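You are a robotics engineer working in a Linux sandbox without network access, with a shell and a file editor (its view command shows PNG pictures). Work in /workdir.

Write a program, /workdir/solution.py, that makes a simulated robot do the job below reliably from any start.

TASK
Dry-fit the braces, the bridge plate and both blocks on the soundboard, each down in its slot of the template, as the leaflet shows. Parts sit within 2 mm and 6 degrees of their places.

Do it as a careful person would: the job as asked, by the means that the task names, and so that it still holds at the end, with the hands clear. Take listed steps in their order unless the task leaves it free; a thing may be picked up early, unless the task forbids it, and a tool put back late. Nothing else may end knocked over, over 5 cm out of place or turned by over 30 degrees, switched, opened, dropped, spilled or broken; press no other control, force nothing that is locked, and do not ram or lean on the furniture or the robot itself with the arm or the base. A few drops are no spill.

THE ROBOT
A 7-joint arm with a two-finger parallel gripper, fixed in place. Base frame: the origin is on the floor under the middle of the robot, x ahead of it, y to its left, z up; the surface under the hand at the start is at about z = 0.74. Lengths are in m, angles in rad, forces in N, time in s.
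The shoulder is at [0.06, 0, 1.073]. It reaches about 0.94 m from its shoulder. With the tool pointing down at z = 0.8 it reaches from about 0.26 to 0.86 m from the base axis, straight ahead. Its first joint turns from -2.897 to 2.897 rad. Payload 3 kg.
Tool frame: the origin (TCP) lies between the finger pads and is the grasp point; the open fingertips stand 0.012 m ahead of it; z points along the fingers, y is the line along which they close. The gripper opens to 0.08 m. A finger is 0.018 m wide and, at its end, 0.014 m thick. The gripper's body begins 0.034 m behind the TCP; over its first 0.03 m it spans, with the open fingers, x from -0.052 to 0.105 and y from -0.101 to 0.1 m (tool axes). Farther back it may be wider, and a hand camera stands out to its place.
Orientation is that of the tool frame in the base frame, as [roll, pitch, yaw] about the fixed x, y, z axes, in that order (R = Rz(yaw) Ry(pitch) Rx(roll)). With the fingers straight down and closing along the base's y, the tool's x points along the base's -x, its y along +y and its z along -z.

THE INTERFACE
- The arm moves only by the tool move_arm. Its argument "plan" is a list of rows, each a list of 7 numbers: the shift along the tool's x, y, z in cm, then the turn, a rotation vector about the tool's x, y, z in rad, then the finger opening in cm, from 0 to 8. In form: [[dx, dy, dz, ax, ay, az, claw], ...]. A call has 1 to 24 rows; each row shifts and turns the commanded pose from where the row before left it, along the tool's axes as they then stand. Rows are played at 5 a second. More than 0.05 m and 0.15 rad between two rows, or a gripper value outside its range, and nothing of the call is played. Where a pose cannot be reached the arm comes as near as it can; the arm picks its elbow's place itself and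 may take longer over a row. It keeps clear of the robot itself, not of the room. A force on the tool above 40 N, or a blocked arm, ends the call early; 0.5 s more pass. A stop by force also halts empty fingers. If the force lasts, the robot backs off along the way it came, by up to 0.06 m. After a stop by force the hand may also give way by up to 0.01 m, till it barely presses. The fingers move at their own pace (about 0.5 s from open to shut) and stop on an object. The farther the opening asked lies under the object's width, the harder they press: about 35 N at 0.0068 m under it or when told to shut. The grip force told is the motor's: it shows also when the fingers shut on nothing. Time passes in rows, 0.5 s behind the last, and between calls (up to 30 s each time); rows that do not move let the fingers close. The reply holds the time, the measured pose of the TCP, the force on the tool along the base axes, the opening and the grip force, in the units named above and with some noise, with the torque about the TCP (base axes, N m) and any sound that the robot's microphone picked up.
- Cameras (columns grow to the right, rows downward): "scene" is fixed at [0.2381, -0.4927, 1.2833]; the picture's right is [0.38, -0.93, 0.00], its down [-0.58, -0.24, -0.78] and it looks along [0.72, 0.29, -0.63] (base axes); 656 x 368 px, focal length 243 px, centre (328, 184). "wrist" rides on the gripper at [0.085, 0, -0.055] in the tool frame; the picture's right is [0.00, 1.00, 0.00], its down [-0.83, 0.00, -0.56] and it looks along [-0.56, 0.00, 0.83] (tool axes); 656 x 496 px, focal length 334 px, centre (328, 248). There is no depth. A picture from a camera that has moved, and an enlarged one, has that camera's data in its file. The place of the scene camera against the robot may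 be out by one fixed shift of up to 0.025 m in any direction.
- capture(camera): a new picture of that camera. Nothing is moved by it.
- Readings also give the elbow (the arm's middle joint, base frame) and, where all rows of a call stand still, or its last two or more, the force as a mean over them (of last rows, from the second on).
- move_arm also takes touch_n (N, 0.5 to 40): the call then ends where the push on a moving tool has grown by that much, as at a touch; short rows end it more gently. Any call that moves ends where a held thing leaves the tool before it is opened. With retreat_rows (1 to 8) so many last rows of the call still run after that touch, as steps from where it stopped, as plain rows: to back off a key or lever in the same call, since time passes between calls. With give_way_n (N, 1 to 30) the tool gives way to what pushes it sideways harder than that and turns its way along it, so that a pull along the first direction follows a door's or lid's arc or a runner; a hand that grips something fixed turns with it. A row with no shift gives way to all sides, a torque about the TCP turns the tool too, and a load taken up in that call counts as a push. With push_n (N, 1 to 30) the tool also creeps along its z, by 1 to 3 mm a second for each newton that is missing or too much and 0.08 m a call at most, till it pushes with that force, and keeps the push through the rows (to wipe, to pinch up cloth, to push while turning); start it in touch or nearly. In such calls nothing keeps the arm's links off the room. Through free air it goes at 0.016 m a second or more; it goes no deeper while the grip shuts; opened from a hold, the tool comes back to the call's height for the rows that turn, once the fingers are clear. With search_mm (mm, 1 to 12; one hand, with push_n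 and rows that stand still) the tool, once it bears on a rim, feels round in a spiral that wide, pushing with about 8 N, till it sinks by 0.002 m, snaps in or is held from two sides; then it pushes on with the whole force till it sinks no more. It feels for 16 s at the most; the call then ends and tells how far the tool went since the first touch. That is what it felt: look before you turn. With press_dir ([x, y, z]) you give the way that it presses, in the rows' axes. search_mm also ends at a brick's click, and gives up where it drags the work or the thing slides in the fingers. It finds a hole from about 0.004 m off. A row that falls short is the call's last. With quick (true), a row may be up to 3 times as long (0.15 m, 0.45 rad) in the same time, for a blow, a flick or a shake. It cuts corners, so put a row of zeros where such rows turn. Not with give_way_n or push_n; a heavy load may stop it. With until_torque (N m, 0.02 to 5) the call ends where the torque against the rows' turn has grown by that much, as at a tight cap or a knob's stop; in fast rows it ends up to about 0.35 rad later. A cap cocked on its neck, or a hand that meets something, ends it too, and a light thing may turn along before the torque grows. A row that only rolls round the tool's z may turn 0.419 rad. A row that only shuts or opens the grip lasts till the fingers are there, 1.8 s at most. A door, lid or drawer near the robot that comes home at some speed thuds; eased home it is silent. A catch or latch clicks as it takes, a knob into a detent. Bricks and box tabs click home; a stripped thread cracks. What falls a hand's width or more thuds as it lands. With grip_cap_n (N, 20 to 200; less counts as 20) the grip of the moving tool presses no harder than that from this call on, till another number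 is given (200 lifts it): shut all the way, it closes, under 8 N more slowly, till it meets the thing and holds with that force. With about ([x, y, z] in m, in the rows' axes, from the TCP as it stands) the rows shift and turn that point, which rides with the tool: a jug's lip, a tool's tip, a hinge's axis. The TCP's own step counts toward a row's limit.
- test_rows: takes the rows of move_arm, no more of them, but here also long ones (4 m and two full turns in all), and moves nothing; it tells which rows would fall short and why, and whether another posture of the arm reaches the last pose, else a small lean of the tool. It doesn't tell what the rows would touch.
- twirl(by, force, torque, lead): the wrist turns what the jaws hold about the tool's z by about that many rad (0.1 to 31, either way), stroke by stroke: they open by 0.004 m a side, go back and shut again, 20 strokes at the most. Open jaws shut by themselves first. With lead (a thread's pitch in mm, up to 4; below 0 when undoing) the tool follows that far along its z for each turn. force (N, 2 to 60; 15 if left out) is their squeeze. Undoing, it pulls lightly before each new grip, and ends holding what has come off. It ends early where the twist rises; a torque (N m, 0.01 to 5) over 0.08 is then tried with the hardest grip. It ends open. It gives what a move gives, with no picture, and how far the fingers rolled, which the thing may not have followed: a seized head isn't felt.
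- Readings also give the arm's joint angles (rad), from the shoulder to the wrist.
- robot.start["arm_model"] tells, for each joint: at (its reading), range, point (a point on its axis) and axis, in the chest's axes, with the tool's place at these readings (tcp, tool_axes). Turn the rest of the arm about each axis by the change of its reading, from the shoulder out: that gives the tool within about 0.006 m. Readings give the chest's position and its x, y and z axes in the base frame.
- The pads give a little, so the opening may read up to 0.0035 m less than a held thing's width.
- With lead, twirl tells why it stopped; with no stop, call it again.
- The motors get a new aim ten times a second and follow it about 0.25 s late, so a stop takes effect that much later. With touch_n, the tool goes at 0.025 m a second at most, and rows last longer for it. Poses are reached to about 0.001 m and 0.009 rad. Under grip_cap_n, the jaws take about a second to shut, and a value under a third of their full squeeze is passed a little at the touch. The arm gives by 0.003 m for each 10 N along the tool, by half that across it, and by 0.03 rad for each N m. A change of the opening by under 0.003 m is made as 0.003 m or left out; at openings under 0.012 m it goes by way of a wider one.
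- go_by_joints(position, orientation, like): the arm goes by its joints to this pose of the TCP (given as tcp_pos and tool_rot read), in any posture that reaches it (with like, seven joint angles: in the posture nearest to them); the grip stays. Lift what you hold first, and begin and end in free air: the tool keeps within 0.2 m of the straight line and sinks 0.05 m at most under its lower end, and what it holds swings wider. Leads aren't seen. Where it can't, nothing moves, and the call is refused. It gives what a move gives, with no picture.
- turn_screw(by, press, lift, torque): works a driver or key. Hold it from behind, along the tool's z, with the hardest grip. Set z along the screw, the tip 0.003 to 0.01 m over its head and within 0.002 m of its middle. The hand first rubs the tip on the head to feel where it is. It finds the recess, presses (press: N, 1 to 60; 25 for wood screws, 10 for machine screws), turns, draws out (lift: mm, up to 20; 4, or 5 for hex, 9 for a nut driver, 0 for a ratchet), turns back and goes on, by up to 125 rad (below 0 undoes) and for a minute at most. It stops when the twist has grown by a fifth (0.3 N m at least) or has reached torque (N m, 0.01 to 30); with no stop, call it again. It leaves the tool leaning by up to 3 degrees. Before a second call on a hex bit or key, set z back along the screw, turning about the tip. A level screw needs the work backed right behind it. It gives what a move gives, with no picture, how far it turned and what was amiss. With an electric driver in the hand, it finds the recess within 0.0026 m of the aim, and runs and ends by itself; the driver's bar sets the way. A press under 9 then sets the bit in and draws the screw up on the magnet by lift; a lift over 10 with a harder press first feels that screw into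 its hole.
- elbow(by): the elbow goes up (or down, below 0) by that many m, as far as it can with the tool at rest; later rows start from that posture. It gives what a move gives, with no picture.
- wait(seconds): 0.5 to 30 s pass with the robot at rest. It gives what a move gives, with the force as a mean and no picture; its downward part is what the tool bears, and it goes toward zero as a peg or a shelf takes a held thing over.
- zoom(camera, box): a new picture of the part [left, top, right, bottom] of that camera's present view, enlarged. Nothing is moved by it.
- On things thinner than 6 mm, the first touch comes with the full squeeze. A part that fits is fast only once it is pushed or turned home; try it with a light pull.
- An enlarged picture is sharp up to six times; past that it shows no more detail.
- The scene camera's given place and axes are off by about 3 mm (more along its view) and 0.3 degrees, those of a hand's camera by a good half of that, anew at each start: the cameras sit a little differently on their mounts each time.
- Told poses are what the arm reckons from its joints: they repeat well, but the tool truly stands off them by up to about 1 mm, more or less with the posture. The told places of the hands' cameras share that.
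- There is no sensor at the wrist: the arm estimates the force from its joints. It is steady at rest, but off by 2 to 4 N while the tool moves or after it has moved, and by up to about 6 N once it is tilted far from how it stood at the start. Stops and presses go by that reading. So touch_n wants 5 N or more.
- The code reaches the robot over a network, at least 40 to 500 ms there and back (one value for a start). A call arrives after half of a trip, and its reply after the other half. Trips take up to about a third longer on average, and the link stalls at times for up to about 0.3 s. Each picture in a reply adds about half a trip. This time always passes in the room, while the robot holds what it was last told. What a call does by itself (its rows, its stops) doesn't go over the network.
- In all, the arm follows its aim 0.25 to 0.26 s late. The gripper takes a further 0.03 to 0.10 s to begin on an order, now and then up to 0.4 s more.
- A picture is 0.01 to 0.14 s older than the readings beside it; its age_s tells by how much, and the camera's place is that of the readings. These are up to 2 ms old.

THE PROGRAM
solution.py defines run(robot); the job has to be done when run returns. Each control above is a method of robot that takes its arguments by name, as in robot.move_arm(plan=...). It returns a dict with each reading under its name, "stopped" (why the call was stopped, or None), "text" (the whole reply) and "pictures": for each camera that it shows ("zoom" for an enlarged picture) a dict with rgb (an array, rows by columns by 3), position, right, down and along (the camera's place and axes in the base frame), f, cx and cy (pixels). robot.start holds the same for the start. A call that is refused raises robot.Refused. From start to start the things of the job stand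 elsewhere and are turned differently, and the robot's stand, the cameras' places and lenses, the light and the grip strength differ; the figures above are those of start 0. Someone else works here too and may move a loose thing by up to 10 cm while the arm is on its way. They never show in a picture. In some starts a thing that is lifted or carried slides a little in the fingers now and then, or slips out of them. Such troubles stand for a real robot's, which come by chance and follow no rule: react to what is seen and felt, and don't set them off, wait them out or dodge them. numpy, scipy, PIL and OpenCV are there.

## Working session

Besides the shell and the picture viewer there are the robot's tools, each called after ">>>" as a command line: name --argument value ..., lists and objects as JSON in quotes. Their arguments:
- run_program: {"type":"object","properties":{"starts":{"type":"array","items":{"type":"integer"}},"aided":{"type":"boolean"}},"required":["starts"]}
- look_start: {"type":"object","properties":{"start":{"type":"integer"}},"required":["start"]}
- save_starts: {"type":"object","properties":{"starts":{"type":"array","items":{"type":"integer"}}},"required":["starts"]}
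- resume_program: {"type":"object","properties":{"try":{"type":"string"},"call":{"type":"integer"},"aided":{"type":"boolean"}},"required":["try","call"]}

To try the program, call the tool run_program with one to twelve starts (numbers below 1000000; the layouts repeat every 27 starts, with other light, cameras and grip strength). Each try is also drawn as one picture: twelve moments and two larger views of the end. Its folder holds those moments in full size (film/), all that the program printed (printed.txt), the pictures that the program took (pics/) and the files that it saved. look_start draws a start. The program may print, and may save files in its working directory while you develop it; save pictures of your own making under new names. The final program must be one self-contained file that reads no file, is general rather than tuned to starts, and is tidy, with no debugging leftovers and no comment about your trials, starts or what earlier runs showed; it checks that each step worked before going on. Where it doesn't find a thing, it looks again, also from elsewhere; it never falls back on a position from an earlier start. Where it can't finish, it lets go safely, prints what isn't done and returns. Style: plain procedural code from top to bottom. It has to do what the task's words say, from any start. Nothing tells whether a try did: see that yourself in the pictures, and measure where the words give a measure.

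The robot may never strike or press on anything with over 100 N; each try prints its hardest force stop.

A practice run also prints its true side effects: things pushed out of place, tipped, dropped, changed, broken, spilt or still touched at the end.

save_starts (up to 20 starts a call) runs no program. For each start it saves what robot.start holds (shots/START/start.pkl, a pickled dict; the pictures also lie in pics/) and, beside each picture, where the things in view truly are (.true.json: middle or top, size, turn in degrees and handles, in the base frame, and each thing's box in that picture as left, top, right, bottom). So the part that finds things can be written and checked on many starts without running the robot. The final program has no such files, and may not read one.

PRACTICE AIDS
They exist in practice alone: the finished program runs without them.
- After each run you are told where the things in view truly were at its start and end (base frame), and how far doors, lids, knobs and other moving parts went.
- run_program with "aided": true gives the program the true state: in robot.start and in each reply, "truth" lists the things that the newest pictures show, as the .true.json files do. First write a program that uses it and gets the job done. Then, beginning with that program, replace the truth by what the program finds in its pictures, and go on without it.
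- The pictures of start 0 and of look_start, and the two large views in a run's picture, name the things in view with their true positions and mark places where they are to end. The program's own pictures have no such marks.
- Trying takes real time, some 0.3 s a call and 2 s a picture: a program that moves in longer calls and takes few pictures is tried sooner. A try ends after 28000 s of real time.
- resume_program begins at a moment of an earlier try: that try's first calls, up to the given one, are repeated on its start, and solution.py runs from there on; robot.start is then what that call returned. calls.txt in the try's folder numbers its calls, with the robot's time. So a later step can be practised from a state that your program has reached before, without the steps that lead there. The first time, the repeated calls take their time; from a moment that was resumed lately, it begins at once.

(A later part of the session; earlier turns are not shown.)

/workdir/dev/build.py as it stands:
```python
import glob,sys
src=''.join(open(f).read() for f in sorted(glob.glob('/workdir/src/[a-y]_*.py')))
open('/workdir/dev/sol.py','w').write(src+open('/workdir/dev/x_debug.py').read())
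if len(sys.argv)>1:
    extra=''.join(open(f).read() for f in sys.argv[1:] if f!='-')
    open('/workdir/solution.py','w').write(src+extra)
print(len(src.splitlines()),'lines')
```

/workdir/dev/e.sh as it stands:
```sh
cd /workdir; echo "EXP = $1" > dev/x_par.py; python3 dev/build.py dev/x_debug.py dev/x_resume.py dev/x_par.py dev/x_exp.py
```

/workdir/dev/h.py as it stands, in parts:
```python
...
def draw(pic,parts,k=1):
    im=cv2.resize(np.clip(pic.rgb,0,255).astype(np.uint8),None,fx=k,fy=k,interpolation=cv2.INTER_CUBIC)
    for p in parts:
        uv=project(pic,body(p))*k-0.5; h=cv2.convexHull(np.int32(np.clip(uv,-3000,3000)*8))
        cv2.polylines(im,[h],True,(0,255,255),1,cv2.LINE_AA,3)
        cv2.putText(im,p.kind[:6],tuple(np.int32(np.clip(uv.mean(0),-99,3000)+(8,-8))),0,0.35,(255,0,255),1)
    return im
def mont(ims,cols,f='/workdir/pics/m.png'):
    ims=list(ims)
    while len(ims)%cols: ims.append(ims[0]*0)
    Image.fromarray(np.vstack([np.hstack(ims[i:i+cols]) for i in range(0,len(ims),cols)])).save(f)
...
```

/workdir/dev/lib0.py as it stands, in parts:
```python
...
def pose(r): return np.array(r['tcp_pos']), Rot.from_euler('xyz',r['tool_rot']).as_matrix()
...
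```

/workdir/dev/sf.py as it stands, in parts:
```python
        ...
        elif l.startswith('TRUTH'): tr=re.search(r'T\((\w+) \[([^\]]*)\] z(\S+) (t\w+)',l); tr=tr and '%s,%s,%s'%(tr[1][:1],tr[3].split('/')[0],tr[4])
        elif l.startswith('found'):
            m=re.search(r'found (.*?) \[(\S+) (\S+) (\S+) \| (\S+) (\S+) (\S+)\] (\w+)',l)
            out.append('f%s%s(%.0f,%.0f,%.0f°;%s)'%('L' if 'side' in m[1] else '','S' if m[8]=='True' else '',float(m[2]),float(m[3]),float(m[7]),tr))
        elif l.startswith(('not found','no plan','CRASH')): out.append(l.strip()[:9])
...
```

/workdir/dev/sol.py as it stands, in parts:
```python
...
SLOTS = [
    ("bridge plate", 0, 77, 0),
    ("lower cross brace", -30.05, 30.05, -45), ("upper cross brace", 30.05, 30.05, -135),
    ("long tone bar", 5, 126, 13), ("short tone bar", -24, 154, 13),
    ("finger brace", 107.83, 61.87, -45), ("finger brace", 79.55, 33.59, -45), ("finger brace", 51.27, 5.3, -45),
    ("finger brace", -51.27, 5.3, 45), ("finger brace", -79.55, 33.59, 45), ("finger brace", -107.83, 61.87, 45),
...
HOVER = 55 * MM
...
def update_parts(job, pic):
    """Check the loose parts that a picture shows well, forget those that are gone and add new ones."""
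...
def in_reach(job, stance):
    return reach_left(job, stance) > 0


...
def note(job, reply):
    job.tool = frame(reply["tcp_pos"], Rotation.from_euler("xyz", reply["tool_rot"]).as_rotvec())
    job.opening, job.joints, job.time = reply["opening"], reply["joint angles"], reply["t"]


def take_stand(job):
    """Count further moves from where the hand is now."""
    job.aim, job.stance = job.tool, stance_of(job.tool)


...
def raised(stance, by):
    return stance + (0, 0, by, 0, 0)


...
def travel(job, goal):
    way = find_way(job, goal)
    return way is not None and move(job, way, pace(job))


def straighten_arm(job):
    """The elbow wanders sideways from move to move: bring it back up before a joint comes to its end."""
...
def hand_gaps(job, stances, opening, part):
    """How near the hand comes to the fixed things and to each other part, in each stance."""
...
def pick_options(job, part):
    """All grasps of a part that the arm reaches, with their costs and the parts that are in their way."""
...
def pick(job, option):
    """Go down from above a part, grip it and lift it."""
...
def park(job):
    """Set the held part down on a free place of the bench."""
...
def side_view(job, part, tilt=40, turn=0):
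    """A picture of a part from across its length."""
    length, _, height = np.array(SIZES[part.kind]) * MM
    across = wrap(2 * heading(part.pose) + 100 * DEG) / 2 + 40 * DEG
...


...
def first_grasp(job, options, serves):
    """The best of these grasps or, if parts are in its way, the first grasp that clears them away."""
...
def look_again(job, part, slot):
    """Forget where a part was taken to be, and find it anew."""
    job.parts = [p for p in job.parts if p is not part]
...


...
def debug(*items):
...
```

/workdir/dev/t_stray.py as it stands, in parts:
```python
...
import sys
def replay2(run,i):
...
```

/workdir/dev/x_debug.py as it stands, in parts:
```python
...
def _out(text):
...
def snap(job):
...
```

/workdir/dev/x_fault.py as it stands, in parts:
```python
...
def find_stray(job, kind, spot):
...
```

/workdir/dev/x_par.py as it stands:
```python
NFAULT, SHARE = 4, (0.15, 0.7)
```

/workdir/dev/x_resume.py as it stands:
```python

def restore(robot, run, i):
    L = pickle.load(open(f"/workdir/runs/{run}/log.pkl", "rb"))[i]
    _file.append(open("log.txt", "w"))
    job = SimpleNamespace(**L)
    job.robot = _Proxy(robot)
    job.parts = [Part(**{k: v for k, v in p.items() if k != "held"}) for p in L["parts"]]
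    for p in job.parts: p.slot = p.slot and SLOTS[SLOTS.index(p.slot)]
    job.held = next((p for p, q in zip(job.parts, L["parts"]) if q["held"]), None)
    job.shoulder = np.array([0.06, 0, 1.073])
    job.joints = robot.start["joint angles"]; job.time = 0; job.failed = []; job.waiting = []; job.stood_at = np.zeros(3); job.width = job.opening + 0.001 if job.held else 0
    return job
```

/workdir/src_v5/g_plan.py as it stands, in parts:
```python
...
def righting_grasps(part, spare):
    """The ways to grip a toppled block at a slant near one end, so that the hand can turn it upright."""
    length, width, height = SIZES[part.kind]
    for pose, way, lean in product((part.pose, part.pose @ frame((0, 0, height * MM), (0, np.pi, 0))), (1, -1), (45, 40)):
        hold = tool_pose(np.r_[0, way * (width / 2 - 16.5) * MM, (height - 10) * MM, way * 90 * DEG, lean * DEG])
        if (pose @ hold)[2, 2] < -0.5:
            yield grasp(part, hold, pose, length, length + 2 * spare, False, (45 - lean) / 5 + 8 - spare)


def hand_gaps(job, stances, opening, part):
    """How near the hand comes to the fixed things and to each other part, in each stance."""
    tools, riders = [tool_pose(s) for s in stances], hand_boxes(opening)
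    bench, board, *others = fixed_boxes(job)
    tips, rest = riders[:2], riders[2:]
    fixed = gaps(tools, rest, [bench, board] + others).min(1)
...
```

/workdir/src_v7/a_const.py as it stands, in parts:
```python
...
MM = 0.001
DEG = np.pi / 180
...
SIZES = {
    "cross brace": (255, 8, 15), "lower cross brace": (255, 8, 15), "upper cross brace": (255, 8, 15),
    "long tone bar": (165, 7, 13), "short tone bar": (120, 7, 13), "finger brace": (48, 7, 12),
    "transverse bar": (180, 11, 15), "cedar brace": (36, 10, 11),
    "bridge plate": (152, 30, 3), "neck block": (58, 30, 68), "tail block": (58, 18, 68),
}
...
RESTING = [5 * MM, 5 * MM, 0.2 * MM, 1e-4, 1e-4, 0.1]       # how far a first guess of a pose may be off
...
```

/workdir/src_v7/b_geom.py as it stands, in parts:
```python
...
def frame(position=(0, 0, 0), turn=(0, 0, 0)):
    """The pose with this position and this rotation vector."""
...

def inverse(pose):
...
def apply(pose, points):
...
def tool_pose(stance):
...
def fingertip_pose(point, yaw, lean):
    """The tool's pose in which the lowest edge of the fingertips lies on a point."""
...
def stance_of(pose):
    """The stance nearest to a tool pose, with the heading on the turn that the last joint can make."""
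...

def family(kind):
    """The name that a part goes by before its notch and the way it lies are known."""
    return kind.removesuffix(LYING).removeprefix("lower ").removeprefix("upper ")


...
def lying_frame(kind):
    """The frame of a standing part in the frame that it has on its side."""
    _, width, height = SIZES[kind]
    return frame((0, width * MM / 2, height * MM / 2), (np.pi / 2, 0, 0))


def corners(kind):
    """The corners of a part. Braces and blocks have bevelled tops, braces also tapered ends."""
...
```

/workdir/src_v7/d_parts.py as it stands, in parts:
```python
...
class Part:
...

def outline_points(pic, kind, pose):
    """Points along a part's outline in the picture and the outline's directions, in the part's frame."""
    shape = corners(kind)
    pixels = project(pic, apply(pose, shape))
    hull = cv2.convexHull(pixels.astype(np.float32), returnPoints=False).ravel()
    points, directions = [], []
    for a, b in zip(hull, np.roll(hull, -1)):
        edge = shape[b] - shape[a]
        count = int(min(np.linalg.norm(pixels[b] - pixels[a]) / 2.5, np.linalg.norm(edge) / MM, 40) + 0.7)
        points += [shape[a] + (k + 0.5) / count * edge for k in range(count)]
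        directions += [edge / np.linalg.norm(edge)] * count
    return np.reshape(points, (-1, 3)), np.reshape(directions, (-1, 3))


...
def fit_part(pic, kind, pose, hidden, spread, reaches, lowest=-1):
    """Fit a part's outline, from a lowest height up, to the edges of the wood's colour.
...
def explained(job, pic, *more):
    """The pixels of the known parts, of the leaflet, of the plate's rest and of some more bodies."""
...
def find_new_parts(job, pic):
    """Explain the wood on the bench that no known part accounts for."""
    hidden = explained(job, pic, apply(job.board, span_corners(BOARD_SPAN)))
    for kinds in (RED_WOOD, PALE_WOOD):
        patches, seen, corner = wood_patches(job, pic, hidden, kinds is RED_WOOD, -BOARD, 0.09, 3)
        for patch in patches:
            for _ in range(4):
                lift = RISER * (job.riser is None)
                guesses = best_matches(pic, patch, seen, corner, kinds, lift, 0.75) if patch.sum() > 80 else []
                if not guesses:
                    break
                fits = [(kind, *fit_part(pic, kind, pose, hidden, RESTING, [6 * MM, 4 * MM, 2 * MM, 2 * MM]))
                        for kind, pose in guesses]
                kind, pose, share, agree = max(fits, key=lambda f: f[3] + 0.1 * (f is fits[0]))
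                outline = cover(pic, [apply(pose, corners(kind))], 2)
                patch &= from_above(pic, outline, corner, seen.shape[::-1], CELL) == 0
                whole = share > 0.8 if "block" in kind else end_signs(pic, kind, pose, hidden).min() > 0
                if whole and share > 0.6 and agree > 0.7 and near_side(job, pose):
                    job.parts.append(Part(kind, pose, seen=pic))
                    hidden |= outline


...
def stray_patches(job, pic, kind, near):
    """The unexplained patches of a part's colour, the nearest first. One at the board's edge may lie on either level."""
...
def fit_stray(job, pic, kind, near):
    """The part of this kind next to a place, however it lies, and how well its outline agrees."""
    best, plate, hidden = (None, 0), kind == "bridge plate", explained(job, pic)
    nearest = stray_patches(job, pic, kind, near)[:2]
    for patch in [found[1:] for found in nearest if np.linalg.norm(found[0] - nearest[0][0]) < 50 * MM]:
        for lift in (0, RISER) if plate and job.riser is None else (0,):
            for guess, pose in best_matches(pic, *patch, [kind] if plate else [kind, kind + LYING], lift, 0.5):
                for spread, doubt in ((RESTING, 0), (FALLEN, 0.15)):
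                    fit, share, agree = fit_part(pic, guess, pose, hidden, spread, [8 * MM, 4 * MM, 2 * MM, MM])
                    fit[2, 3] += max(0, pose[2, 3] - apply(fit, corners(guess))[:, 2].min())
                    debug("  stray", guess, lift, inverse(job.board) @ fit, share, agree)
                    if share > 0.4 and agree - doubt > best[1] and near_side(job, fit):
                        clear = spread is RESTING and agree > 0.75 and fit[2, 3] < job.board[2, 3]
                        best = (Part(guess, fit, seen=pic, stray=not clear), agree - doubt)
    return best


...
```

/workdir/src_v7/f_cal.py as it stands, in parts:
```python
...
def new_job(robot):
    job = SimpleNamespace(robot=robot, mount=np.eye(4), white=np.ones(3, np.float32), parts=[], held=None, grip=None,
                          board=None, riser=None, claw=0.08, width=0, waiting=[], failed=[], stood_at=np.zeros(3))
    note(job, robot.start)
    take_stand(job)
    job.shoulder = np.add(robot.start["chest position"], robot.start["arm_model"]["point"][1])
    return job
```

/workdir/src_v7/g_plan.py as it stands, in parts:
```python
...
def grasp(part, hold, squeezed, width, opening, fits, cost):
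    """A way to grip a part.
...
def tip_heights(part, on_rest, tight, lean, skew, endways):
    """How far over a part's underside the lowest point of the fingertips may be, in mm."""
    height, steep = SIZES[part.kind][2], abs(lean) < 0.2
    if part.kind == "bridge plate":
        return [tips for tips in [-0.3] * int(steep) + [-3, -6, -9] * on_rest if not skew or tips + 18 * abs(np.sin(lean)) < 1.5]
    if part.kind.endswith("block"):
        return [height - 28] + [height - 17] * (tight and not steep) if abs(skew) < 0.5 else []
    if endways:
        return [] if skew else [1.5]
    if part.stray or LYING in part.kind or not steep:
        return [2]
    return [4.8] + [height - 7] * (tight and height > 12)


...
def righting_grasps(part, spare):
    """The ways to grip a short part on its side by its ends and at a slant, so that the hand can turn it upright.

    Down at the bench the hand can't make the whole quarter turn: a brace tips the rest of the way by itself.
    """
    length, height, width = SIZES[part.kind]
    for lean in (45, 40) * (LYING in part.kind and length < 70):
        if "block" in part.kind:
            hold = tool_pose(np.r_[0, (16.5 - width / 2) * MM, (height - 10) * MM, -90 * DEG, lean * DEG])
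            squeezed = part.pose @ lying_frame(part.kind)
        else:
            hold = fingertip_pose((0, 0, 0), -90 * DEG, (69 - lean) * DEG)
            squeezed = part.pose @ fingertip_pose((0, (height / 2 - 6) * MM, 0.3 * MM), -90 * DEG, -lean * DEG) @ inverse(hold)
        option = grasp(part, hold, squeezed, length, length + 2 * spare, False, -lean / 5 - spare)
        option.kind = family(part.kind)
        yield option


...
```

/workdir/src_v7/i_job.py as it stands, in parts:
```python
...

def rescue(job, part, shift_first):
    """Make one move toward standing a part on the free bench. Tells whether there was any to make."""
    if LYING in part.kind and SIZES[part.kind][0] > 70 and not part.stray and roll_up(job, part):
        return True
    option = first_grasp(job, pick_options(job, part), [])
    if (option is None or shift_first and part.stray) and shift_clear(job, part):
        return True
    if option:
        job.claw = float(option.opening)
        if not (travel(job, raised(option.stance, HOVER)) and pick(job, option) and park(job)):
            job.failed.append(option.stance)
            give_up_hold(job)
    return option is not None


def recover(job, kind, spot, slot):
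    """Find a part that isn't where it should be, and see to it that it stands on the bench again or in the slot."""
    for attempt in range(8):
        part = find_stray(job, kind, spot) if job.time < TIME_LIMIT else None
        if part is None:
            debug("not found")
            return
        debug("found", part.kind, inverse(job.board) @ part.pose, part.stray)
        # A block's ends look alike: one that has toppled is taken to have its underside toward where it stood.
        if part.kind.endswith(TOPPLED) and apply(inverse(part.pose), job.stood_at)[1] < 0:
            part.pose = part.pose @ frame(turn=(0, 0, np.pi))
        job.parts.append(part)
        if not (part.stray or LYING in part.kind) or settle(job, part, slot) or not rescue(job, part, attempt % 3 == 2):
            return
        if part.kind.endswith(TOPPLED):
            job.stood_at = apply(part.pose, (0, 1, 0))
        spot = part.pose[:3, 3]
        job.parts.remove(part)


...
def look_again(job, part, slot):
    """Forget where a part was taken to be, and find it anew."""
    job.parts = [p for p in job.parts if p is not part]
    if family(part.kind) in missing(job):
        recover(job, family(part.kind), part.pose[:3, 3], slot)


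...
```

View /workdir/pics/m.png

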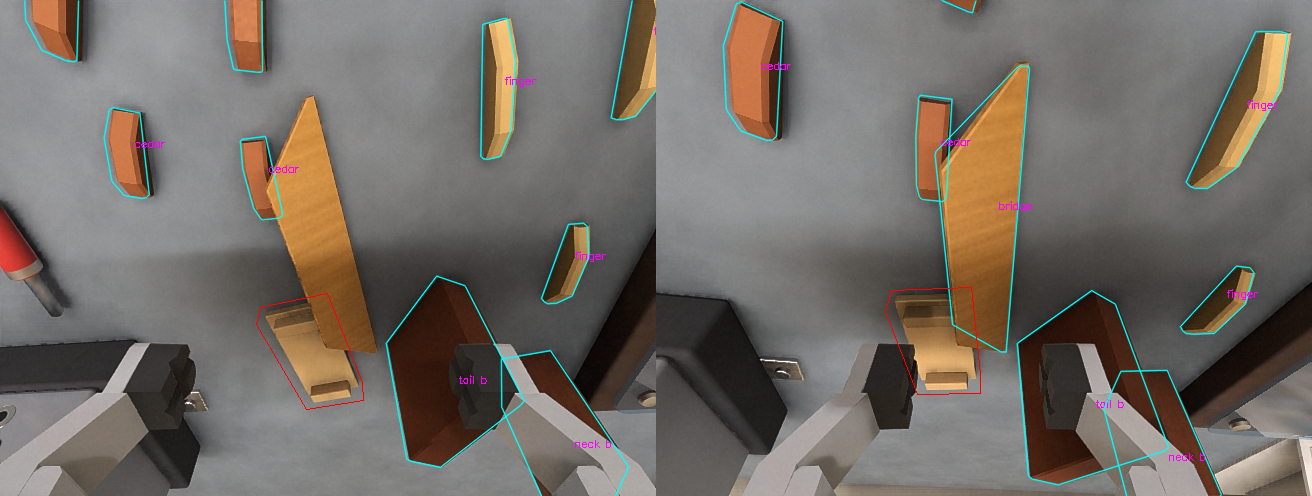

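```bash
cd /workdir && grep -n "LYING\|TOPPLED\|lying_frame" src/* dev/x_fault.py dev/x_exp4.py | cut -c1-190; cat dev/x_exp4.py; grep -v "^    #" runs/070_start55/log.txt | sed -n 6,40p | cut -c1-150
```

```text
src/a_const.py:28:LYING = " on its side"          # such a part's frame has z up, and its underside faces +y
src/a_const.py:29:TOPPLED = "block" + LYING
src/a_const.py:30:SIZES |= {kind + LYING: (length, height, width) for kind, (length, width, height) in SIZES.items()}
src/b_geom.py:52:    return kind.removesuffix(LYING).removeprefix("lower ").removeprefix("upper ")
src/b_geom.py:63:def lying_frame(kind):
src/b_geom.py:72:    if LYING in kind:
src/b_geom.py:73:        return apply(lying_frame(kind), corners(kind.removesuffix(LYING)))
src/d_parts.py:100:        for yaw in np.arange(0, 2 * np.pi if plate or LYING in kind else np.pi, 5 * MM / length):
src/d_parts.py:110:            key = kind, LYING in kind and yaw >= np.pi
src/d_parts.py:188:            for guess, pose in best_matches(pic, *patch, [kind] if plate else [kind, kind + LYING], lift, 0.5):
src/g_plan.py:24:    if part.stray or LYING in part.kind or not steep:
src/g_plan.py:39:    block, plate, ready = "block" in part.kind, part.kind == "bridge plate", not part.stray and LYING not in part.kind
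src/g_plan.py:66:    for lean in (45, 40) * (LYING in part.kind and length < 70):
src/g_plan.py:69:            squeezed = part.pose @ lying_frame(part.kind)
src/i_job.py:83:    if LYING in part.kind and SIZES[part.kind][0] > 70 and not part.stray and roll_up(job, part):
src/i_job.py:105:        if part.kind.endswith(TOPPLED) and apply(inverse(part.pose), job.stood_at)[1] < 0:
src/i_job.py:108:        if not (part.stray or LYING in part.kind) or settle(job, part, slot) or not rescue(job, part, attempt % 3 == 2):
src/i_job.py:110:        if part.kind.endswith(TOPPLED):
dev/x_fault.py:6:    if job.held and len(waypoints) > 2 and _faults and _faults[0][0] in job.held.kind and job.held.pose[2, 2] > 0.9 and job.grip[2, 2] < -0.9 and LYING not in job.held.kind:
dev/x_exp4.py:24:            for part in [p for p in job.parts if family(p.kind) == kind and not p.slot and LYING not in p.kind][::-1 if kind in done else 1]:
dev/x_exp4.py:29:                    job.parts = [p for p in job.parts if LYING not in p.kind or p.slot] + [p for p in job.parts if LYING in p.kind]

def knock(job, part):
    """development only: push a standing brace over"""
    h = SIZES[part.kind][2] * MM
    for sign, turn in product((1, -1), (0, np.pi)):
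        way = sign * part.pose[:3, 1]
        stance = fingertip_stance(part.pose[:3, 3] - way * 20 * MM + (0, 0, h - 2.5 * MM), np.arctan2(way[1], way[0]) + turn, 0)
        moved = frame(way * 22 * MM) @ part.pose
        if gaps([moved], [part_box(part.kind, np.eye(4))], obstacles(job, part)[1:]).min() > 3 * MM and set_tips(job, part, stance, [way * 20 * MM]):
            move(job, [stance], 4 * MM)
            move(job, [stance + np.r_[way * 21 * MM, 0, 0]], 7 * MM)
            move(job, [raised(job.stance, 45 * MM)], 15 * MM)
            return True
    return False

def run(robot):
    RUN, PIC, KINDS = EXP
    job = restore(robot, RUN, PIC); note(job, robot.start); take_stand(job)
    try:
        update_parts(job, snap(job))
        done = []
        for kind in KINDS:
            debug("slot", (kind,))
            for part in [p for p in job.parts if family(p.kind) == kind and not p.slot and LYING not in p.kind][::-1 if kind in done else 1]:
                straighten_arm(job)
                if knock(job, part):
                    _out("FAULT")
                    look_again(job, part, next(s for s in SLOTS if family(s[0]) == kind))
                    job.parts = [p for p in job.parts if LYING not in p.kind or p.slot] + [p for p in job.parts if LYING in p.kind]
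                    break
        debug("slot", ("end",))
    except Exception:
        print(traceback.format_exc())
slot ('bridge plate', 0, 77, 0)
plan neck block [-0.0 0.0 52.0 | 0.0 180.0 0.0] 0.00 False
  pic 5
plan bridge plate [-37.7 0.0 12.8 | 0.0 172.0 0.0] 1.85 True
  pic 6
  pic 7
held [1.1 0.9 0.0 | -0.0 -0.0 -0.3] 0.83 1.00 [1 1]
board [-0.3 0.0 0.1 | -0.0 -0.0 -0.0] 477
down [-1.0 -0.5 4.6 | 0.1 0.1 0.3]
  pic 8
board [0.2 0.0 -0.0 | -0.0 -0.0 -0.0] 667
seated bridge T(lowe [ 50 202] z-21/-9 t0) [-2.9 1.8 0.0 | 0.0 0.0 -1.1] 4.16 0.34 1.00
  pic 9
  pic 10
  stray bridge plate 0 [-1.9 77.4 3.0 | -0.0 0.0 -0.1] 1.00 1.00
  stray bridge plate 0 [-1.5 77.3 4.5 | -0.3 1.0 -0.0] 1.00 1.00
TRUTH bridge T(lowe [ 51 202] z-21/-9 t0) [('neck block', 0), ('tail block', 0)]
found bridge plate [-1.9 77.4 3.0 | -0.0 0.0 -0.1] True
  pic 11
board [0.1 -0.2 -0.1 | -0.0 -0.0 -0.0] 668
seated bridge T(lowe [ 50 202] z-21/-9 t0) [-1.4 1.2 0.0 | 0.0 0.0 -0.9] 2.61 0.34 1.00
  pic 12
  pic 13
  stray bridge plate 0 [0.5 76.9 3.0 | -0.0 -0.0 -0.1] 1.00 0.96
  stray bridge plate 0 [0.5 76.6 3.2 | -0.5 -0.0 -0.1] 1.00 1.00
TRUTH bridge T(lowe [ 49 203] z-21/-9 t0) [('neck block', 0), ('tail block', 0)]
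found bridge plate [0.5 76.9 3.0 | -0.0 -0.0 -0.1] True
  pic 14
board [0.2 -0.1 0.1 | -0.0 -0.0 -0.0] 669
seated bridge T(lowe [ 50 202] z-21/-9 t0) [-0.0 -0.4 -0.0 | -0.0 -0.0 -0.2] 0.64 0.34 1.00
slot ('lower cross brace', -30.05, 30.05, -45)
  pic 15
plan lower cross brace [54.3 0.0 17.9 | 179.6 -0.0 12.6] 2.79 True
  pic 16
  pic 17
```

```bash
cd /workdir && python3 - <<'EOF'
def sub(p,a,b):
    s=open(p).read(); assert s.count(a)==1,(p,a,s.count(a)); open(p,'w').write(s.replace(a,b))
sub('src/a_const.py','''LYING = " on its side"          # such a part's frame has z up, and its underside faces +y
TOPPLED = "block" + LYING
SIZES |= {kind + LYING: (length, height, width) for kind, (length, width, height) in SIZES.items()}
''','''# A fallen part counts as a kind of its own: its turn from standing in degrees, and the order of its sizes then.
LYING, ON_SIDE, ON_BACK, ON_END = " lying", " lying on its side", " lying on its back", " lying on its end"
POSTURES = {ON_SIDE: ((90, 0, 0), (0, 2, 1)), ON_BACK: ((180, 0, 0), (0, 1, 2)), ON_END: ((0, -90, 0), (2, 1, 0))}
SIZES |= {kind + posture: tuple(size[i] for i in order)
          for kind, size in SIZES.items() for posture, (_, order) in POSTURES.items()}
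''')
sub('src/b_geom.py','''def family(kind):
    """The name that a part goes by before its notch and the way it lies are known."""
    return kind.removesuffix(LYING).removeprefix("lower ").removeprefix("upper ")
''','''def upright(kind):
    return kind.split(LYING)[0]


def family(kind):
    """The name that a part goes by before its notch and the way it lies are known."""
    return upright(kind).removeprefix("lower ").removeprefix("upper ")
''')
sub('src/b_geom.py','''    """The frame of a standing part in the frame that it has on its side."""
    _, width, height = SIZES[kind]
    return frame((0, width * MM / 2, height * MM / 2), (np.pi / 2, 0, 0))
''','''    """The frame of a standing part in the frame that it has as it lies."""
    turn = np.array(POSTURES[kind.removeprefix(upright(kind))][0]) * DEG
    return frame((0, 0, SIZES[kind][2] * MM / 2), turn) @ frame((0, 0, -SIZES[upright(kind)][2] * MM / 2))
''')
sub('src/b_geom.py','corners(kind.removesuffix(LYING))','corners(upright(kind))')
sub('src/d_parts.py','2 * np.pi if plate or LYING in kind else np.pi','2 * np.pi if plate or ON_SIDE in kind else np.pi')
sub('src/d_parts.py','key = kind, LYING in kind and yaw','key = kind, ON_SIDE in kind and yaw')
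sub('src/d_parts.py','''    nearest = stray_patches(job, pic, kind, near)[:2]
''','''    kinds = [kind] + [kind + ON_SIDE] * (not plate) + [kind + ON_END] * ("block" in kind)
    nearest = stray_patches(job, pic, kind, near)[:2]
''')
sub('src/d_parts.py','[kind] if plate else [kind, kind + LYING], lift','kinds, lift')
sub('src/g_plan.py','''    if endways:
        return [] if skew else [1.5]
    if part.stray or LYING in part.kind or not steep:
        return [2]
''','''    if endways:
        return [] if skew else [max(1.5, height - 28)]
    if part.stray or LYING in part.kind or not steep:
        return [max(2, height - 28)]
''')
sub('src/g_plan.py','''    """The ways to grip a short part on its side by its ends and at a slant, so that the hand can turn it upright.
''','''    """The ways to grip a short fallen part at a slant, so that the hand can give it a quarter turn toward upright.
''')
sub('src/g_plan.py','''    length, height, width = SIZES[part.kind]
    for lean in (45, 40) * (LYING in part.kind and length < 70):
        if "block" in part.kind:
            hold = tool_pose(np.r_[0, (16.5 - width / 2) * MM, (height - 10) * MM, -90 * DEG, lean * DEG])
            squeezed = part.pose @ lying_frame(part.kind)
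        else:
            hold = fingertip_pose((0, 0, 0), -90 * DEG, (69 - lean) * DEG)
            squeezed = part.pose @ fingertip_pose((0, (height / 2 - 6) * MM, 0.3 * MM), -90 * DEG, -lean * DEG) @ inverse(hold)
        option = grasp(part, hold, squeezed, length, length + 2 * spare, False, -lean / 5 - spare)
''','''    length, width, height = SIZES[part.kind]
    for lean in (45, 40) * (LYING in part.kind and length < 70):
        if "block" in part.kind:
            x, y, _ = lying_frame(part.kind)[2, :3] * max(16.5 - height / 2, height / 2 - 13.5)
            hold = tool_pose(np.r_[x * MM, y * MM, (max(length, width) - 10) * MM, np.arctan2(-y, -x), lean * DEG])
            squeezed, held = part.pose @ lying_frame(part.kind), min(length, width)
        else:
            hold = fingertip_pose((0, 0, 0), -90 * DEG, (69 - lean) * DEG)
            picking = fingertip_pose((0, (width / 2 - 6) * MM, 0.3 * MM), -90 * DEG, -lean * DEG)
            squeezed, held = part.pose @ picking @ inverse(hold), length
        option = grasp(part, hold, squeezed, held, held + 2 * spare, False, -lean / 5 - spare)
''')
sub('src/i_job.py','''def rescue(job, part, shift_first):''','''def on_its_back(job, part):
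    """From above a brace looks the same upside down, so it is looked at from the side."""
    pic = side_view(job, part)
    standing, turned = (fit_part(pic, kind, part.pose, explained(job, pic), RESTING, [4 * MM, 2 * MM, MM])[2]
                        for kind in (part.kind, part.kind + ON_BACK))
    debug("  back?", standing, turned)
    return turned > max(standing + 0.15, 0.8)


def rescue(job, part, shift_first):''')
sub('src/i_job.py','''        # A block's ends look alike: one that has toppled is taken to have its underside toward where it stood.
        if part.kind.endswith(TOPPLED) and apply(inverse(part.pose), job.stood_at)[1] < 0:
            part.pose = part.pose @ frame(turn=(0, 0, np.pi))
        job.parts.append(part)
''','''        # A part that has been tried for in vain at one place may well rest on something there.
        part.stray |= attempt == 0 and sum(np.linalg.norm(part.pose[:3, 3] - p) < 4 * MM for p in job.lost_at) >= 3
        if part.kind == kind and kind.endswith(("brace", "bar")) and not part.stray and on_its_back(job, part):
            part.kind += ON_BACK
        # A block's ends look alike: one that has toppled is taken to have its underside toward where it stood.
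        if "block" + LYING in part.kind and underside(part) @ (job.stood_at - part.pose[:3, 3]) < 0:
            part.pose = part.pose @ frame(turn=(0, 0, np.pi))
        job.parts.append(part)
''')
sub('src/i_job.py','''        if part.kind.endswith(TOPPLED):
            job.stood_at = apply(part.pose, (0, 1, 0))
''','''        if LYING in part.kind:
            job.stood_at = part.pose[:3, 3] + underside(part)
''')
sub('src/i_job.py','''    job.parts = [p for p in job.parts if p is not part]
    if family''','''    job.parts = [p for p in job.parts if p is not part]
    job.lost_at.append(part.pose[:3, 3])
    if family''')
sub('src/d_parts.py','''def outline_points(''','''def underside(part):
    """The way that a lying part's underside faces."""
    return -(part.pose @ lying_frame(part.kind))[:3, 2]


def outline_points(''')
sub('src/f_cal.py','''width=0, waiting=[], failed=[], stood_at=np.zeros(3))''','''width=0, waiting=[], failed=[], lost_at=[],
                          stood_at=np.zeros(3))''')
sub('dev/x_resume.py','job.failed = [];','job.failed = []; job.lost_at = [];')
sub('dev/sf.py',"'L' if 'side' in m[1] else ''","'L' if 'side' in m[1] else 'E' if 'end' in m[1] else ''")
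sub('dev/sf.py',"        elif l.startswith('found'):","        elif l.startswith('  back?'): out.append('b'+l[7:].strip())\n        elif l.startswith('found'):")
EOF
python3 dev/build.py; cd dev; cat > t_stray2.py <<'EOF'
from t_stray import *
import re
for k in ('neck block'+ON_SIDE,'tail block'+ON_SIDE,'tail block'+ON_END,'cedar brace'+ON_BACK,'cedar brace'+ON_SIDE):
    print(k,SIZES[k],corners(k).min(0)*1000,corners(k).max(0)*1000,underside(Part(k,np.eye(4))))
    for o in righting_grasps(Part(k,frame((0.5,0,0))),8): print('   ',o.stance[:3]*1000,o.stance[3:]/DEG,o.width,stance_of(frame((0.5,0,0))@o.hold)[3:]/DEG)
L=open('../runs/070_start56/log.txt').read()
i=L.index('found tail block'); n=int(re.findall(r'pic (\d+)',L[:i])[-1]); print(n, re.findall(r'pic (\d+)\n  stray tail',L)[:6])
n=int(re.findall(r'pic (\d+)\n  stray tail',L)[0])
job,pic=replay2('070_start56',n)
p,a=fit_stray(job,pic,'tail block',apply(job.board,(-0.086,-0.4,0))); print(p.kind,p.stray,a)
mont([draw(pic,[p])],1)
EOF
python3 t_stray2.py | cut -c1-150; grep -n "pic\|found\|slot\|held\|TROU" ../runs/070_start46/log.txt | grep -A28 "slot ('cedar" | sed -n 1,60p | cut -c1-120
```

```text
1554 lines
neck block lying on its side (58, 68, 30) [-29. -34.  -0.] [29. 34. 30.] [-0.  1. -0.]
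    [500.  -24.   16.5] [-90. -45.] 0.058 [-90.  45.]
    [500.  -24.   16.5] [-90. -50.] 0.058 [-90.  40.]
tail block lying on its side (58, 68, 18) [-29. -34.  -0.] [29. 34. 18.] [-0.  1. -0.]
    [500.  -24.   16.5] [-90. -45.] 0.058 [-90.  45.]
    [500.  -24.   16.5] [-90. -50.] 0.058 [-90.  40.]
tail block lying on its end (68, 18, 58) [-34.  -9.  -0.] [34.  9. 58.] [ 1. -0. -0.]
    [476.    0.   44.5] [180. -45.] 0.018000000000000002 [180.  45.]
    [476.    0.   44.5] [180. -50.] 0.018000000000000002 [180.  40.]
cedar brace lying on its back (36, 10, 11) [-18.  -5.   0.] [18.  5. 11.] [-0.  0.  1.]
    [500.   -3.1  15.1] [-90. -45.] 0.036000000000000004 [-90.  24.]
    [500.   -1.8  15.3] [-90. -40.] 0.036000000000000004 [-90.  29.]
cedar brace lying on its side (36, 11, 10) [-18.   -5.5   0. ] [18.   5.5 10. ] [-0.  1. -0.]
    [500.   -2.6  15.1] [-90. -45.] 0.036000000000000004 [-90.  24.]
    [500.   -1.3  15.3] [-90. -40.] 0.036000000000000004 [-90.  29.]
84 ['84', '86', '88']
  stray tail block lying on its end 0 [-85.1 -400.2 -21.0 | -0.0 -0.0 89.0] 1.00 1.00
  stray tail block lying on its end 0 [-85.0 -400.6 -20.7 | -0.4 0.4 88.9] 1.00 1.00
  stray tail block 0 [-87.2 -397.9 -21.0 | -0.0 -0.0 86.9] 1.00 0.41
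  stray tail block 0 [-85.7 -399.9 -14.9 | -3.2 -2.8 89.0] 1.00 0.87
tail block lying on its end False 1.0
490:slot ('cedar brace', 52, -91, 90)
493:  pic 64
501:TROUBLE 0.00
505:  pic 65
507:  pic 66
515:found cedar brace on its side [19.6 -242.3 -21.0 | 0.0 -0.0 -107.4] False
527:  pic 67
529:  pic 68
537:found cedar brace [-29.5 -280.1 -21.0 | -0.0 -0.0 134.9] False
540:  pic 69
546:  pic 70
547:held [1.5 0.9 0.0 | -0.0 0.0 -0.1] 0.35 1.00 [1 0]
553:    #367 t=975.9 move 3 {'push_n': 12, 'search_mm': 3} -> [ 716.9 -176.3  775.3] op=9.0 g=34 F=[-3.  1.  4.] q=[-0. 
554:STOP<3: it sank and bears again, or is held from t>
559:  pic 71
562:slot ('cedar brace', -52, -91, 90)
565:  pic 72
571:  pic 73
572:held [-1.1 -0.3 0.0 | -0.0 -0.0 -0.1] 0.34 1.00 [0 1]
578:    #383 t=1017.4 move 3 {'push_n': 12, 'search_mm': 3} -> [ 612.9 -176.1  775.9] op=8.8 g=34 F=[-1.  1.  2.] q=[-0.
579:STOP<3: it sank and bears again, or is held from t>
584:  pic 74
587:slot ('cedar brace', 57, -153, 0)
590:  pic 75
596:  pic 76
597:held [0.3 0.5 -0.0 | 0.0 0.0 -0.1] 0.43 1.00 [1 1]
606:  pic 77
609:slot ('cedar brace', -57, -153, 0)
612:  pic 78
615:  pic 79
621:  pic 80
622:held [-2.4 -0.5 0.0 | -0.0 0.0 -0.1] 0.41 0.68 [1 1]
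623:TROUBLE 8.80
632:  pic 81
634:  pic 82
642:found cedar brace [-34.3 -275.9 -21.0 | -0.0 -0.0 134.7] False
646:  pic 83
652:  pic 84
653:held [1.2 0.7 0.0 | 0.0 -0.0 -0.1] 0.44 0.58 [1 1]
654:TROUBLE 8.80
664:  pic 85
666:  pic 86
674:found cedar brace [-25.3 -283.4 -21.0 | -0.0 -0.0 134.8] False
678:  pic 87
684:  pic 88
685:held [1.8 0.3 0.0 | 0.0 -0.0 -0.1] 0.29 0.70 [1 1]
686:TROUBLE 8.80
696:  pic 89
698:  pic 90
706:found cedar brace [-24.5 -284.0 -21.0 | -0.0 -0.0 135.0] False
709:  pic 91
715:  pic 92
716:held [-3.8 0.0 -0.0 | -0.0 -0.0 -0.0] 0.39 0.90 [1 1]
717:TROUBLE 8.80
726:  pic 93
728:  pic 94
```

View /workdir/pics/m.png

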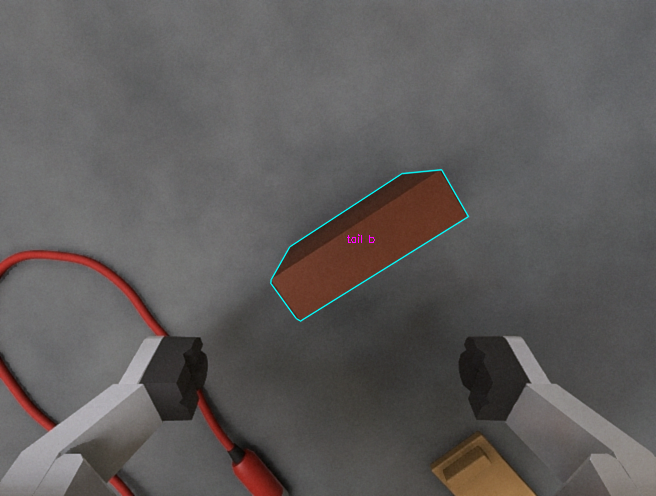

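```bash
cd /workdir && cat > dev/x_exp7.py <<'EOF'

def carry_out(job, options):
    straighten_arm(job)
    for option in options:
        if in_reach(job, option.stance) and in_reach(job, raised(option.stance, HOVER)):
            fixed, loose, _ = hand_gaps(job, [option.stance], option.opening, option.part)
            if min(fixed.min(), loose.min(initial=1)) > 2 * MM:
                job.claw = float(option.opening)
                return travel(job, raised(option.stance, HOVER)) and pick(job, option)
    return False

def move_away(job, part):
    option = first_grasp(job, pick_options(job, part), [])
    return option.part is part and carry_out(job, [option]) and park(job)

def on_end(job, part):
    w = SIZES[part.kind][1]
    kind = part.kind
    for _ in range(2):
        options = [grasp(part, tool_pose(np.r_[15.5 * MM, 0, 58 * MM, np.pi, 45 * DEG]), part.pose @ frame(turn=(0, 0, t)), w, w + 16, False, 0) for t in (0, np.pi)]
        if carry_out(job, options):
            part.kind += ON_END
            job.grip = job.grip @ inverse(lying_frame(part.kind))
            part.pose = job.tool @ job.grip
            return park(job)
        move_away(job, part)

def turn_over(job, part, side):
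    kind = part.kind
    for _ in range(2):
        options = []
        for t in (0, np.pi) if not side else (np.pi,):
            fake = Part(kind if side else kind + ON_BACK, part.pose @ frame(turn=(0, 0, t)))
            for o in righting_grasps(fake, 8):
                o.part = part; options.append(o)
        if carry_out(job, options):
            return park(job)
        move_away(job, part)

def run(robot):
    RUN, PIC, KINDS = EXP
    job = restore(robot, RUN, PIC); note(job, robot.start); take_stand(job)
    try:
        update_parts(job, snap(job))
        for n, kind in enumerate(KINDS):
            debug("slot", (kind,))
            parts = [p for p in job.parts if p.kind == kind]
            part = parts[n % len(parts)]
            slot = next(s for s in SLOTS if family(s[0]) == kind)
            if "block" in kind:
                ok = on_end(job, part)
            else:
                ok = turn_over(job, part, False)
                job.parts.remove(part)
                part = find_stray(job, kind, part.pose[:3, 3]); job.parts.append(part)
                ok = LYING in part.kind and turn_over(job, part, True)
            _out("FAULT %s" % ok)
            look_again(job, part, slot)
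        debug("slot", ("end",))
    except Exception:
        print(traceback.format_exc())
EOF
echo 'EXP=("064_start34",5,["cedar brace","tail block","cedar brace","neck block","finger brace","cedar brace"])' > dev/x_par.py; python3 dev/build.py dev/x_debug.py dev/x_par.py dev/x_resume.py dev/x_fault.py dev/x_exp7.py
```

```text
1554 lines
```

>>> resume_program --try "064_start34" --call 19 --aided true

```text
start 34: the program ran to its end; ended at 761 s after 256 calls; force stops 0; side effects: none; picture: runs/071_start34/film.png
truly, at the start (base frame, m): lower cross brace middle [0.692, 0.189, 0.748], turned -2.0 degrees; upper cross brace middle [0.641, 0.244, 0.747], turned 2.0 degrees; transverse bar middle [0.729, 0.3, 0.747], turned 0.0 degrees; long tone bar middle [0.653, 0.339, 0.746], turned 2.0 degrees; short tone bar middle [0.646, 0.391, 0.746], turned 11.0 degrees; finger brace middle [0.452, -0.222, 0.746], turned -10.0 degrees; finger brace middle [0.683, -0.344, 0.746], turned 27.0 degrees; finger brace middle [0.517, -0.341, 0.746], turned -24.0 degrees; finger brace middle [0.581, -0.388, 0.746], turned 4.0 degrees; finger brace middle [0.463, -0.394, 0.746], turned 13.0 degrees; finger brace middle [0.696, -0.397, 0.746], turned 2.0 degrees; cedar brace middle [0.476, -0.434, 0.745], turned -13.0 degrees; cedar brace middle [0.64, -0.478, 0.745], turned -13.0 degrees; cedar brace middle [0.544, -0.493, 0.745], turned -26.0 degrees; cedar brace middle [0.754, -0.527, 0.745], turned -11.0 degrees; neck block middle [0.793, -0.354, 0.774], turned -94.0 degrees
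truly, at the end (base frame, m):
```

```bash
cd /workdir; cat runs/071_start34/printed.txt; python3 dev/sf.py '071_*' | cut -c1-600; grep -v "^    #\|  pic\|  stray" runs/071_start34/log.txt | cut -c1-170
```

```text
== 071_start34
   cedar brace', [8 calls] FAULT | f(91,-443,167°;c,-21,t0) | b1.00 0.47 
   tail block',) [27 calls] FAULT | f(-270,-439,135°;t,-21,t0) 
   cedar brace', [58 calls] FAULT | fL(-270,-241,133°;c,-21,t90) | f(-282,-185,134°;c,-21,t0) | b0.00 0.00 
   neck block',) [48 calls] FAULT | fE(-269,400,135°;n,-21,t90) | f(-269,440,135°;None) 
   finger brace' [50 calls] FAULT | f(-231,-233,134°;f,-21,t0) | b1.00 0.57 
   cedar brace', [64 calls] FAULT | f(-51,-355,134°;c,-21,t180) | b0.63 1.00 | fL(-58,-359,124°;c,-21,t90) | f(-56,-355,134°;c,-21,t0) | b1.00 0.58 
slot ('cedar brace',)
TRUTH cedar  T(ceda [2 0] z-21/-21 t0) [('neck block', 0), ('tail block', 0)]
FAULT False
TRUTH cedar  T(ceda [2 0] z-21/-21 t0) [('neck block', 0), ('tail block', 0)]
found cedar brace [90.8 -442.9 -21.0 | 0.0 0.0 167.0] False
  back? 1.00 0.47
slot ('tail block',)
FAULT None
TRUTH tail b T(tail [1 0] z-21/-21 t0) [('tail block', 0)]
found tail block [-269.5 -439.2 -20.8 | -0.0 0.0 135.2] False
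slot ('cedar brace',)
TRUTH cedar  T(ceda [-1  0] z-21/-21 t90) [('tail block', 0)]
FAULT True
TRUTH cedar  T(ceda [1 0] z-21/-21 t90) [('tail block', 0)]
found cedar brace lying on its side [-270.5 -241.1 -21.0 | 0.0 0.0 133.2] False
TRUTH cedar  T(ceda [1 0] z-21/-21 t0) [('tail block', 0)]
found cedar brace [-281.9 -184.7 -21.0 | -0.0 -0.0 134.1] False
  back? 0.00 0.00
slot ('neck block',)
FAULT True
TRUTH neck b T(neck [0 1] z-21/-21 t90) [('neck block', 90), ('tail block', 0)]
found neck block lying on its end [-269.3 400.3 -21.0 | 0.0 -0.0 134.8] False
TRUTH neck b []
found neck block [-269.3 440.0 -20.9 | -0.0 -0.0 135.0] False
slot ('finger brace',)
TRUTH finger T(fing [0 1] z-21/-21 t90) [('tail block', 0)]
FAULT True
TRUTH finger T(fing [1 0] z-21/-21 t0) [('tail block', 0)]
found finger brace [-230.9 -232.9 -20.9 | 0.0 0.0 134.3] False
  back? 1.00 0.57
slot ('cedar brace',)
TRUTH cedar  T(ceda [-1 -1] z-21/-21 t90) [('tail block', 0)]
FAULT True
TRUTH cedar  T(ceda [3 0] z-21/-21 t180) [('tail block', 0)]
found cedar brace [-51.0 -354.8 -21.0 | -0.0 0.0 134.5] False
  back? 0.63 1.00
TRUTH cedar  T(ceda [1 1] z-21/-21 t90) [('tail block', 0)]
found cedar brace lying on its side [-58.1 -359.4 -21.0 | -0.0 -0.0 123.9] False
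TRUTH cedar  T(ceda [2 0] z-21/-21 t0) [('tail block', 0)]
found cedar brace [-56.3 -355.3 -21.0 | 0.0 -0.0 133.8] False
  back? 1.00 0.58
slot ('end',)
```

```bash
cd /workdir && grep -n -B9 "back? 0.00" runs/071_start34/log.txt | cut -c1-200; n=$(grep -B1 "back? 0.00" runs/071_start34/log.txt | grep -o "pic [0-9]*" | cut -c5-); cd dev; cat > t_stray2.py <<EOF
from t_stray import *
job,pic=replay2('071_start34',$n)
mont([draw(pic,job.parts+[Part('cedar brace',job.board@frame((-0.2819,-0.1847,-0.021),(0,0,134*DEG)))])],1)
EOF
python3 t_stray2.py
```

```text
135-  stray cedar brace 0 [-282.1 -183.8 -20.9 | -0.6 -1.6 134.3] 1.00 1.00
136-  stray cedar brace lying on its side 0 [-280.4 -185.2 -21.0 | -0.0 -0.0 134.1] 1.00 0.54
137-  stray cedar brace lying on its side 0 [-281.2 -183.5 -20.6 | -1.9 -3.8 133.9] 1.00 0.81
138-  stray cedar brace lying on its side 0 [-282.5 -185.2 -21.0 | 0.0 -0.0 -47.0] 1.00 0.51
139-  stray cedar brace lying on its side 0 [-282.0 -183.2 -20.7 | 2.1 -2.0 -46.9] 1.00 0.74
140-TRUTH cedar  T(ceda [1 0] z-21/-21 t0) [('tail block', 0)]
141-found cedar brace [-281.9 -184.7 -21.0 | -0.0 -0.0 134.1] False
142-    #93 t=310.9 move 15  -> [ 370.  -282.8  830.3] op=80.0 g=0 F=[ 0. -0. -1.] q=[-1.5  0.2  0.7  2.7 -0.1  0.3 -1.5] e=[ 12 -11 137]  
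143-  pic 14
144:  back? 0.00 0.00
```

View /workdir/pics/m.png

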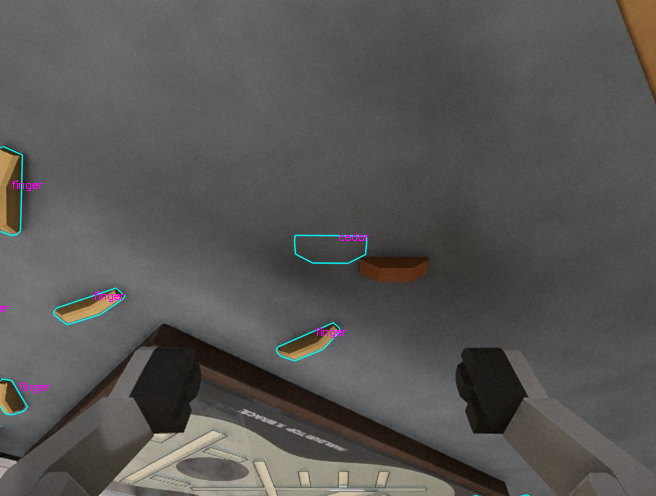

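```bash
cd /workdir && cp -r src src_v8 && python3 dev/build.py dev/x_debug.py; cat dev/sm.py
```

```text
1554 lines
"""Compact summary of a try: slots with anything unusual in full, the rest as one figure."""
import sys,re,glob
for run in sys.argv[2:]:
  for d in sorted(glob.glob(f'/workdir/runs/{run}')):
    L=[l.rstrip() for l in open(d+'/log.txt') if not l.startswith(('    #','board','  stray'))]
    L=[l for l in L if not l.startswith('STOP<3: it sank')]
    t=' '.join(L).replace('  pic ','p')
    t=re.sub(r'-0\.0\b','0',t); t=re.sub(r'\b0\.0\b','0',t)
    parts=t.split('slot (')[1:]
    ok=[];print('==',d.split('/')[-1])
    for i,p in enumerate(parts):
        if p.startswith("'end"):
            bad=re.findall(r'seated (\w+\s?\w*) +T\(([^)]*)\)',p)
            bad=sorted({b for b in bad if not re.search(r'z0/[01] t[01]$',b[1].replace('-0','0'))})
            print('  end bad:',bad, p[-12:]); continue
        odd=re.search('TROUBLE|FAILED|no plan|not conf|found|STOP|replanned|CRASH',p) or p.count('feel')>1 or p.count('held')>1
        m=re.findall(r'seated .*?T\(([^)]*)\) \[[^\]]*\] ([\d.]+) ([\d.]+) ([\d.]+)',p)
        if odd or not m or float(m[-1][1])>1.4 or not re.search(r'z0/[01] t[01]$',m[-1][0].replace('-0','0')):
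            print('  %d ('%i+re.sub(r'plan (\w+) \w* ?\w* ?\[([-\d.]+) [^|]*\| ([^\]]*)\]',r'plan \1[\2|\3]',p)[:int(sys.argv[1])])
        else: ok.append(m[-1][1])
    print('  ok',' '.join(ok))
```

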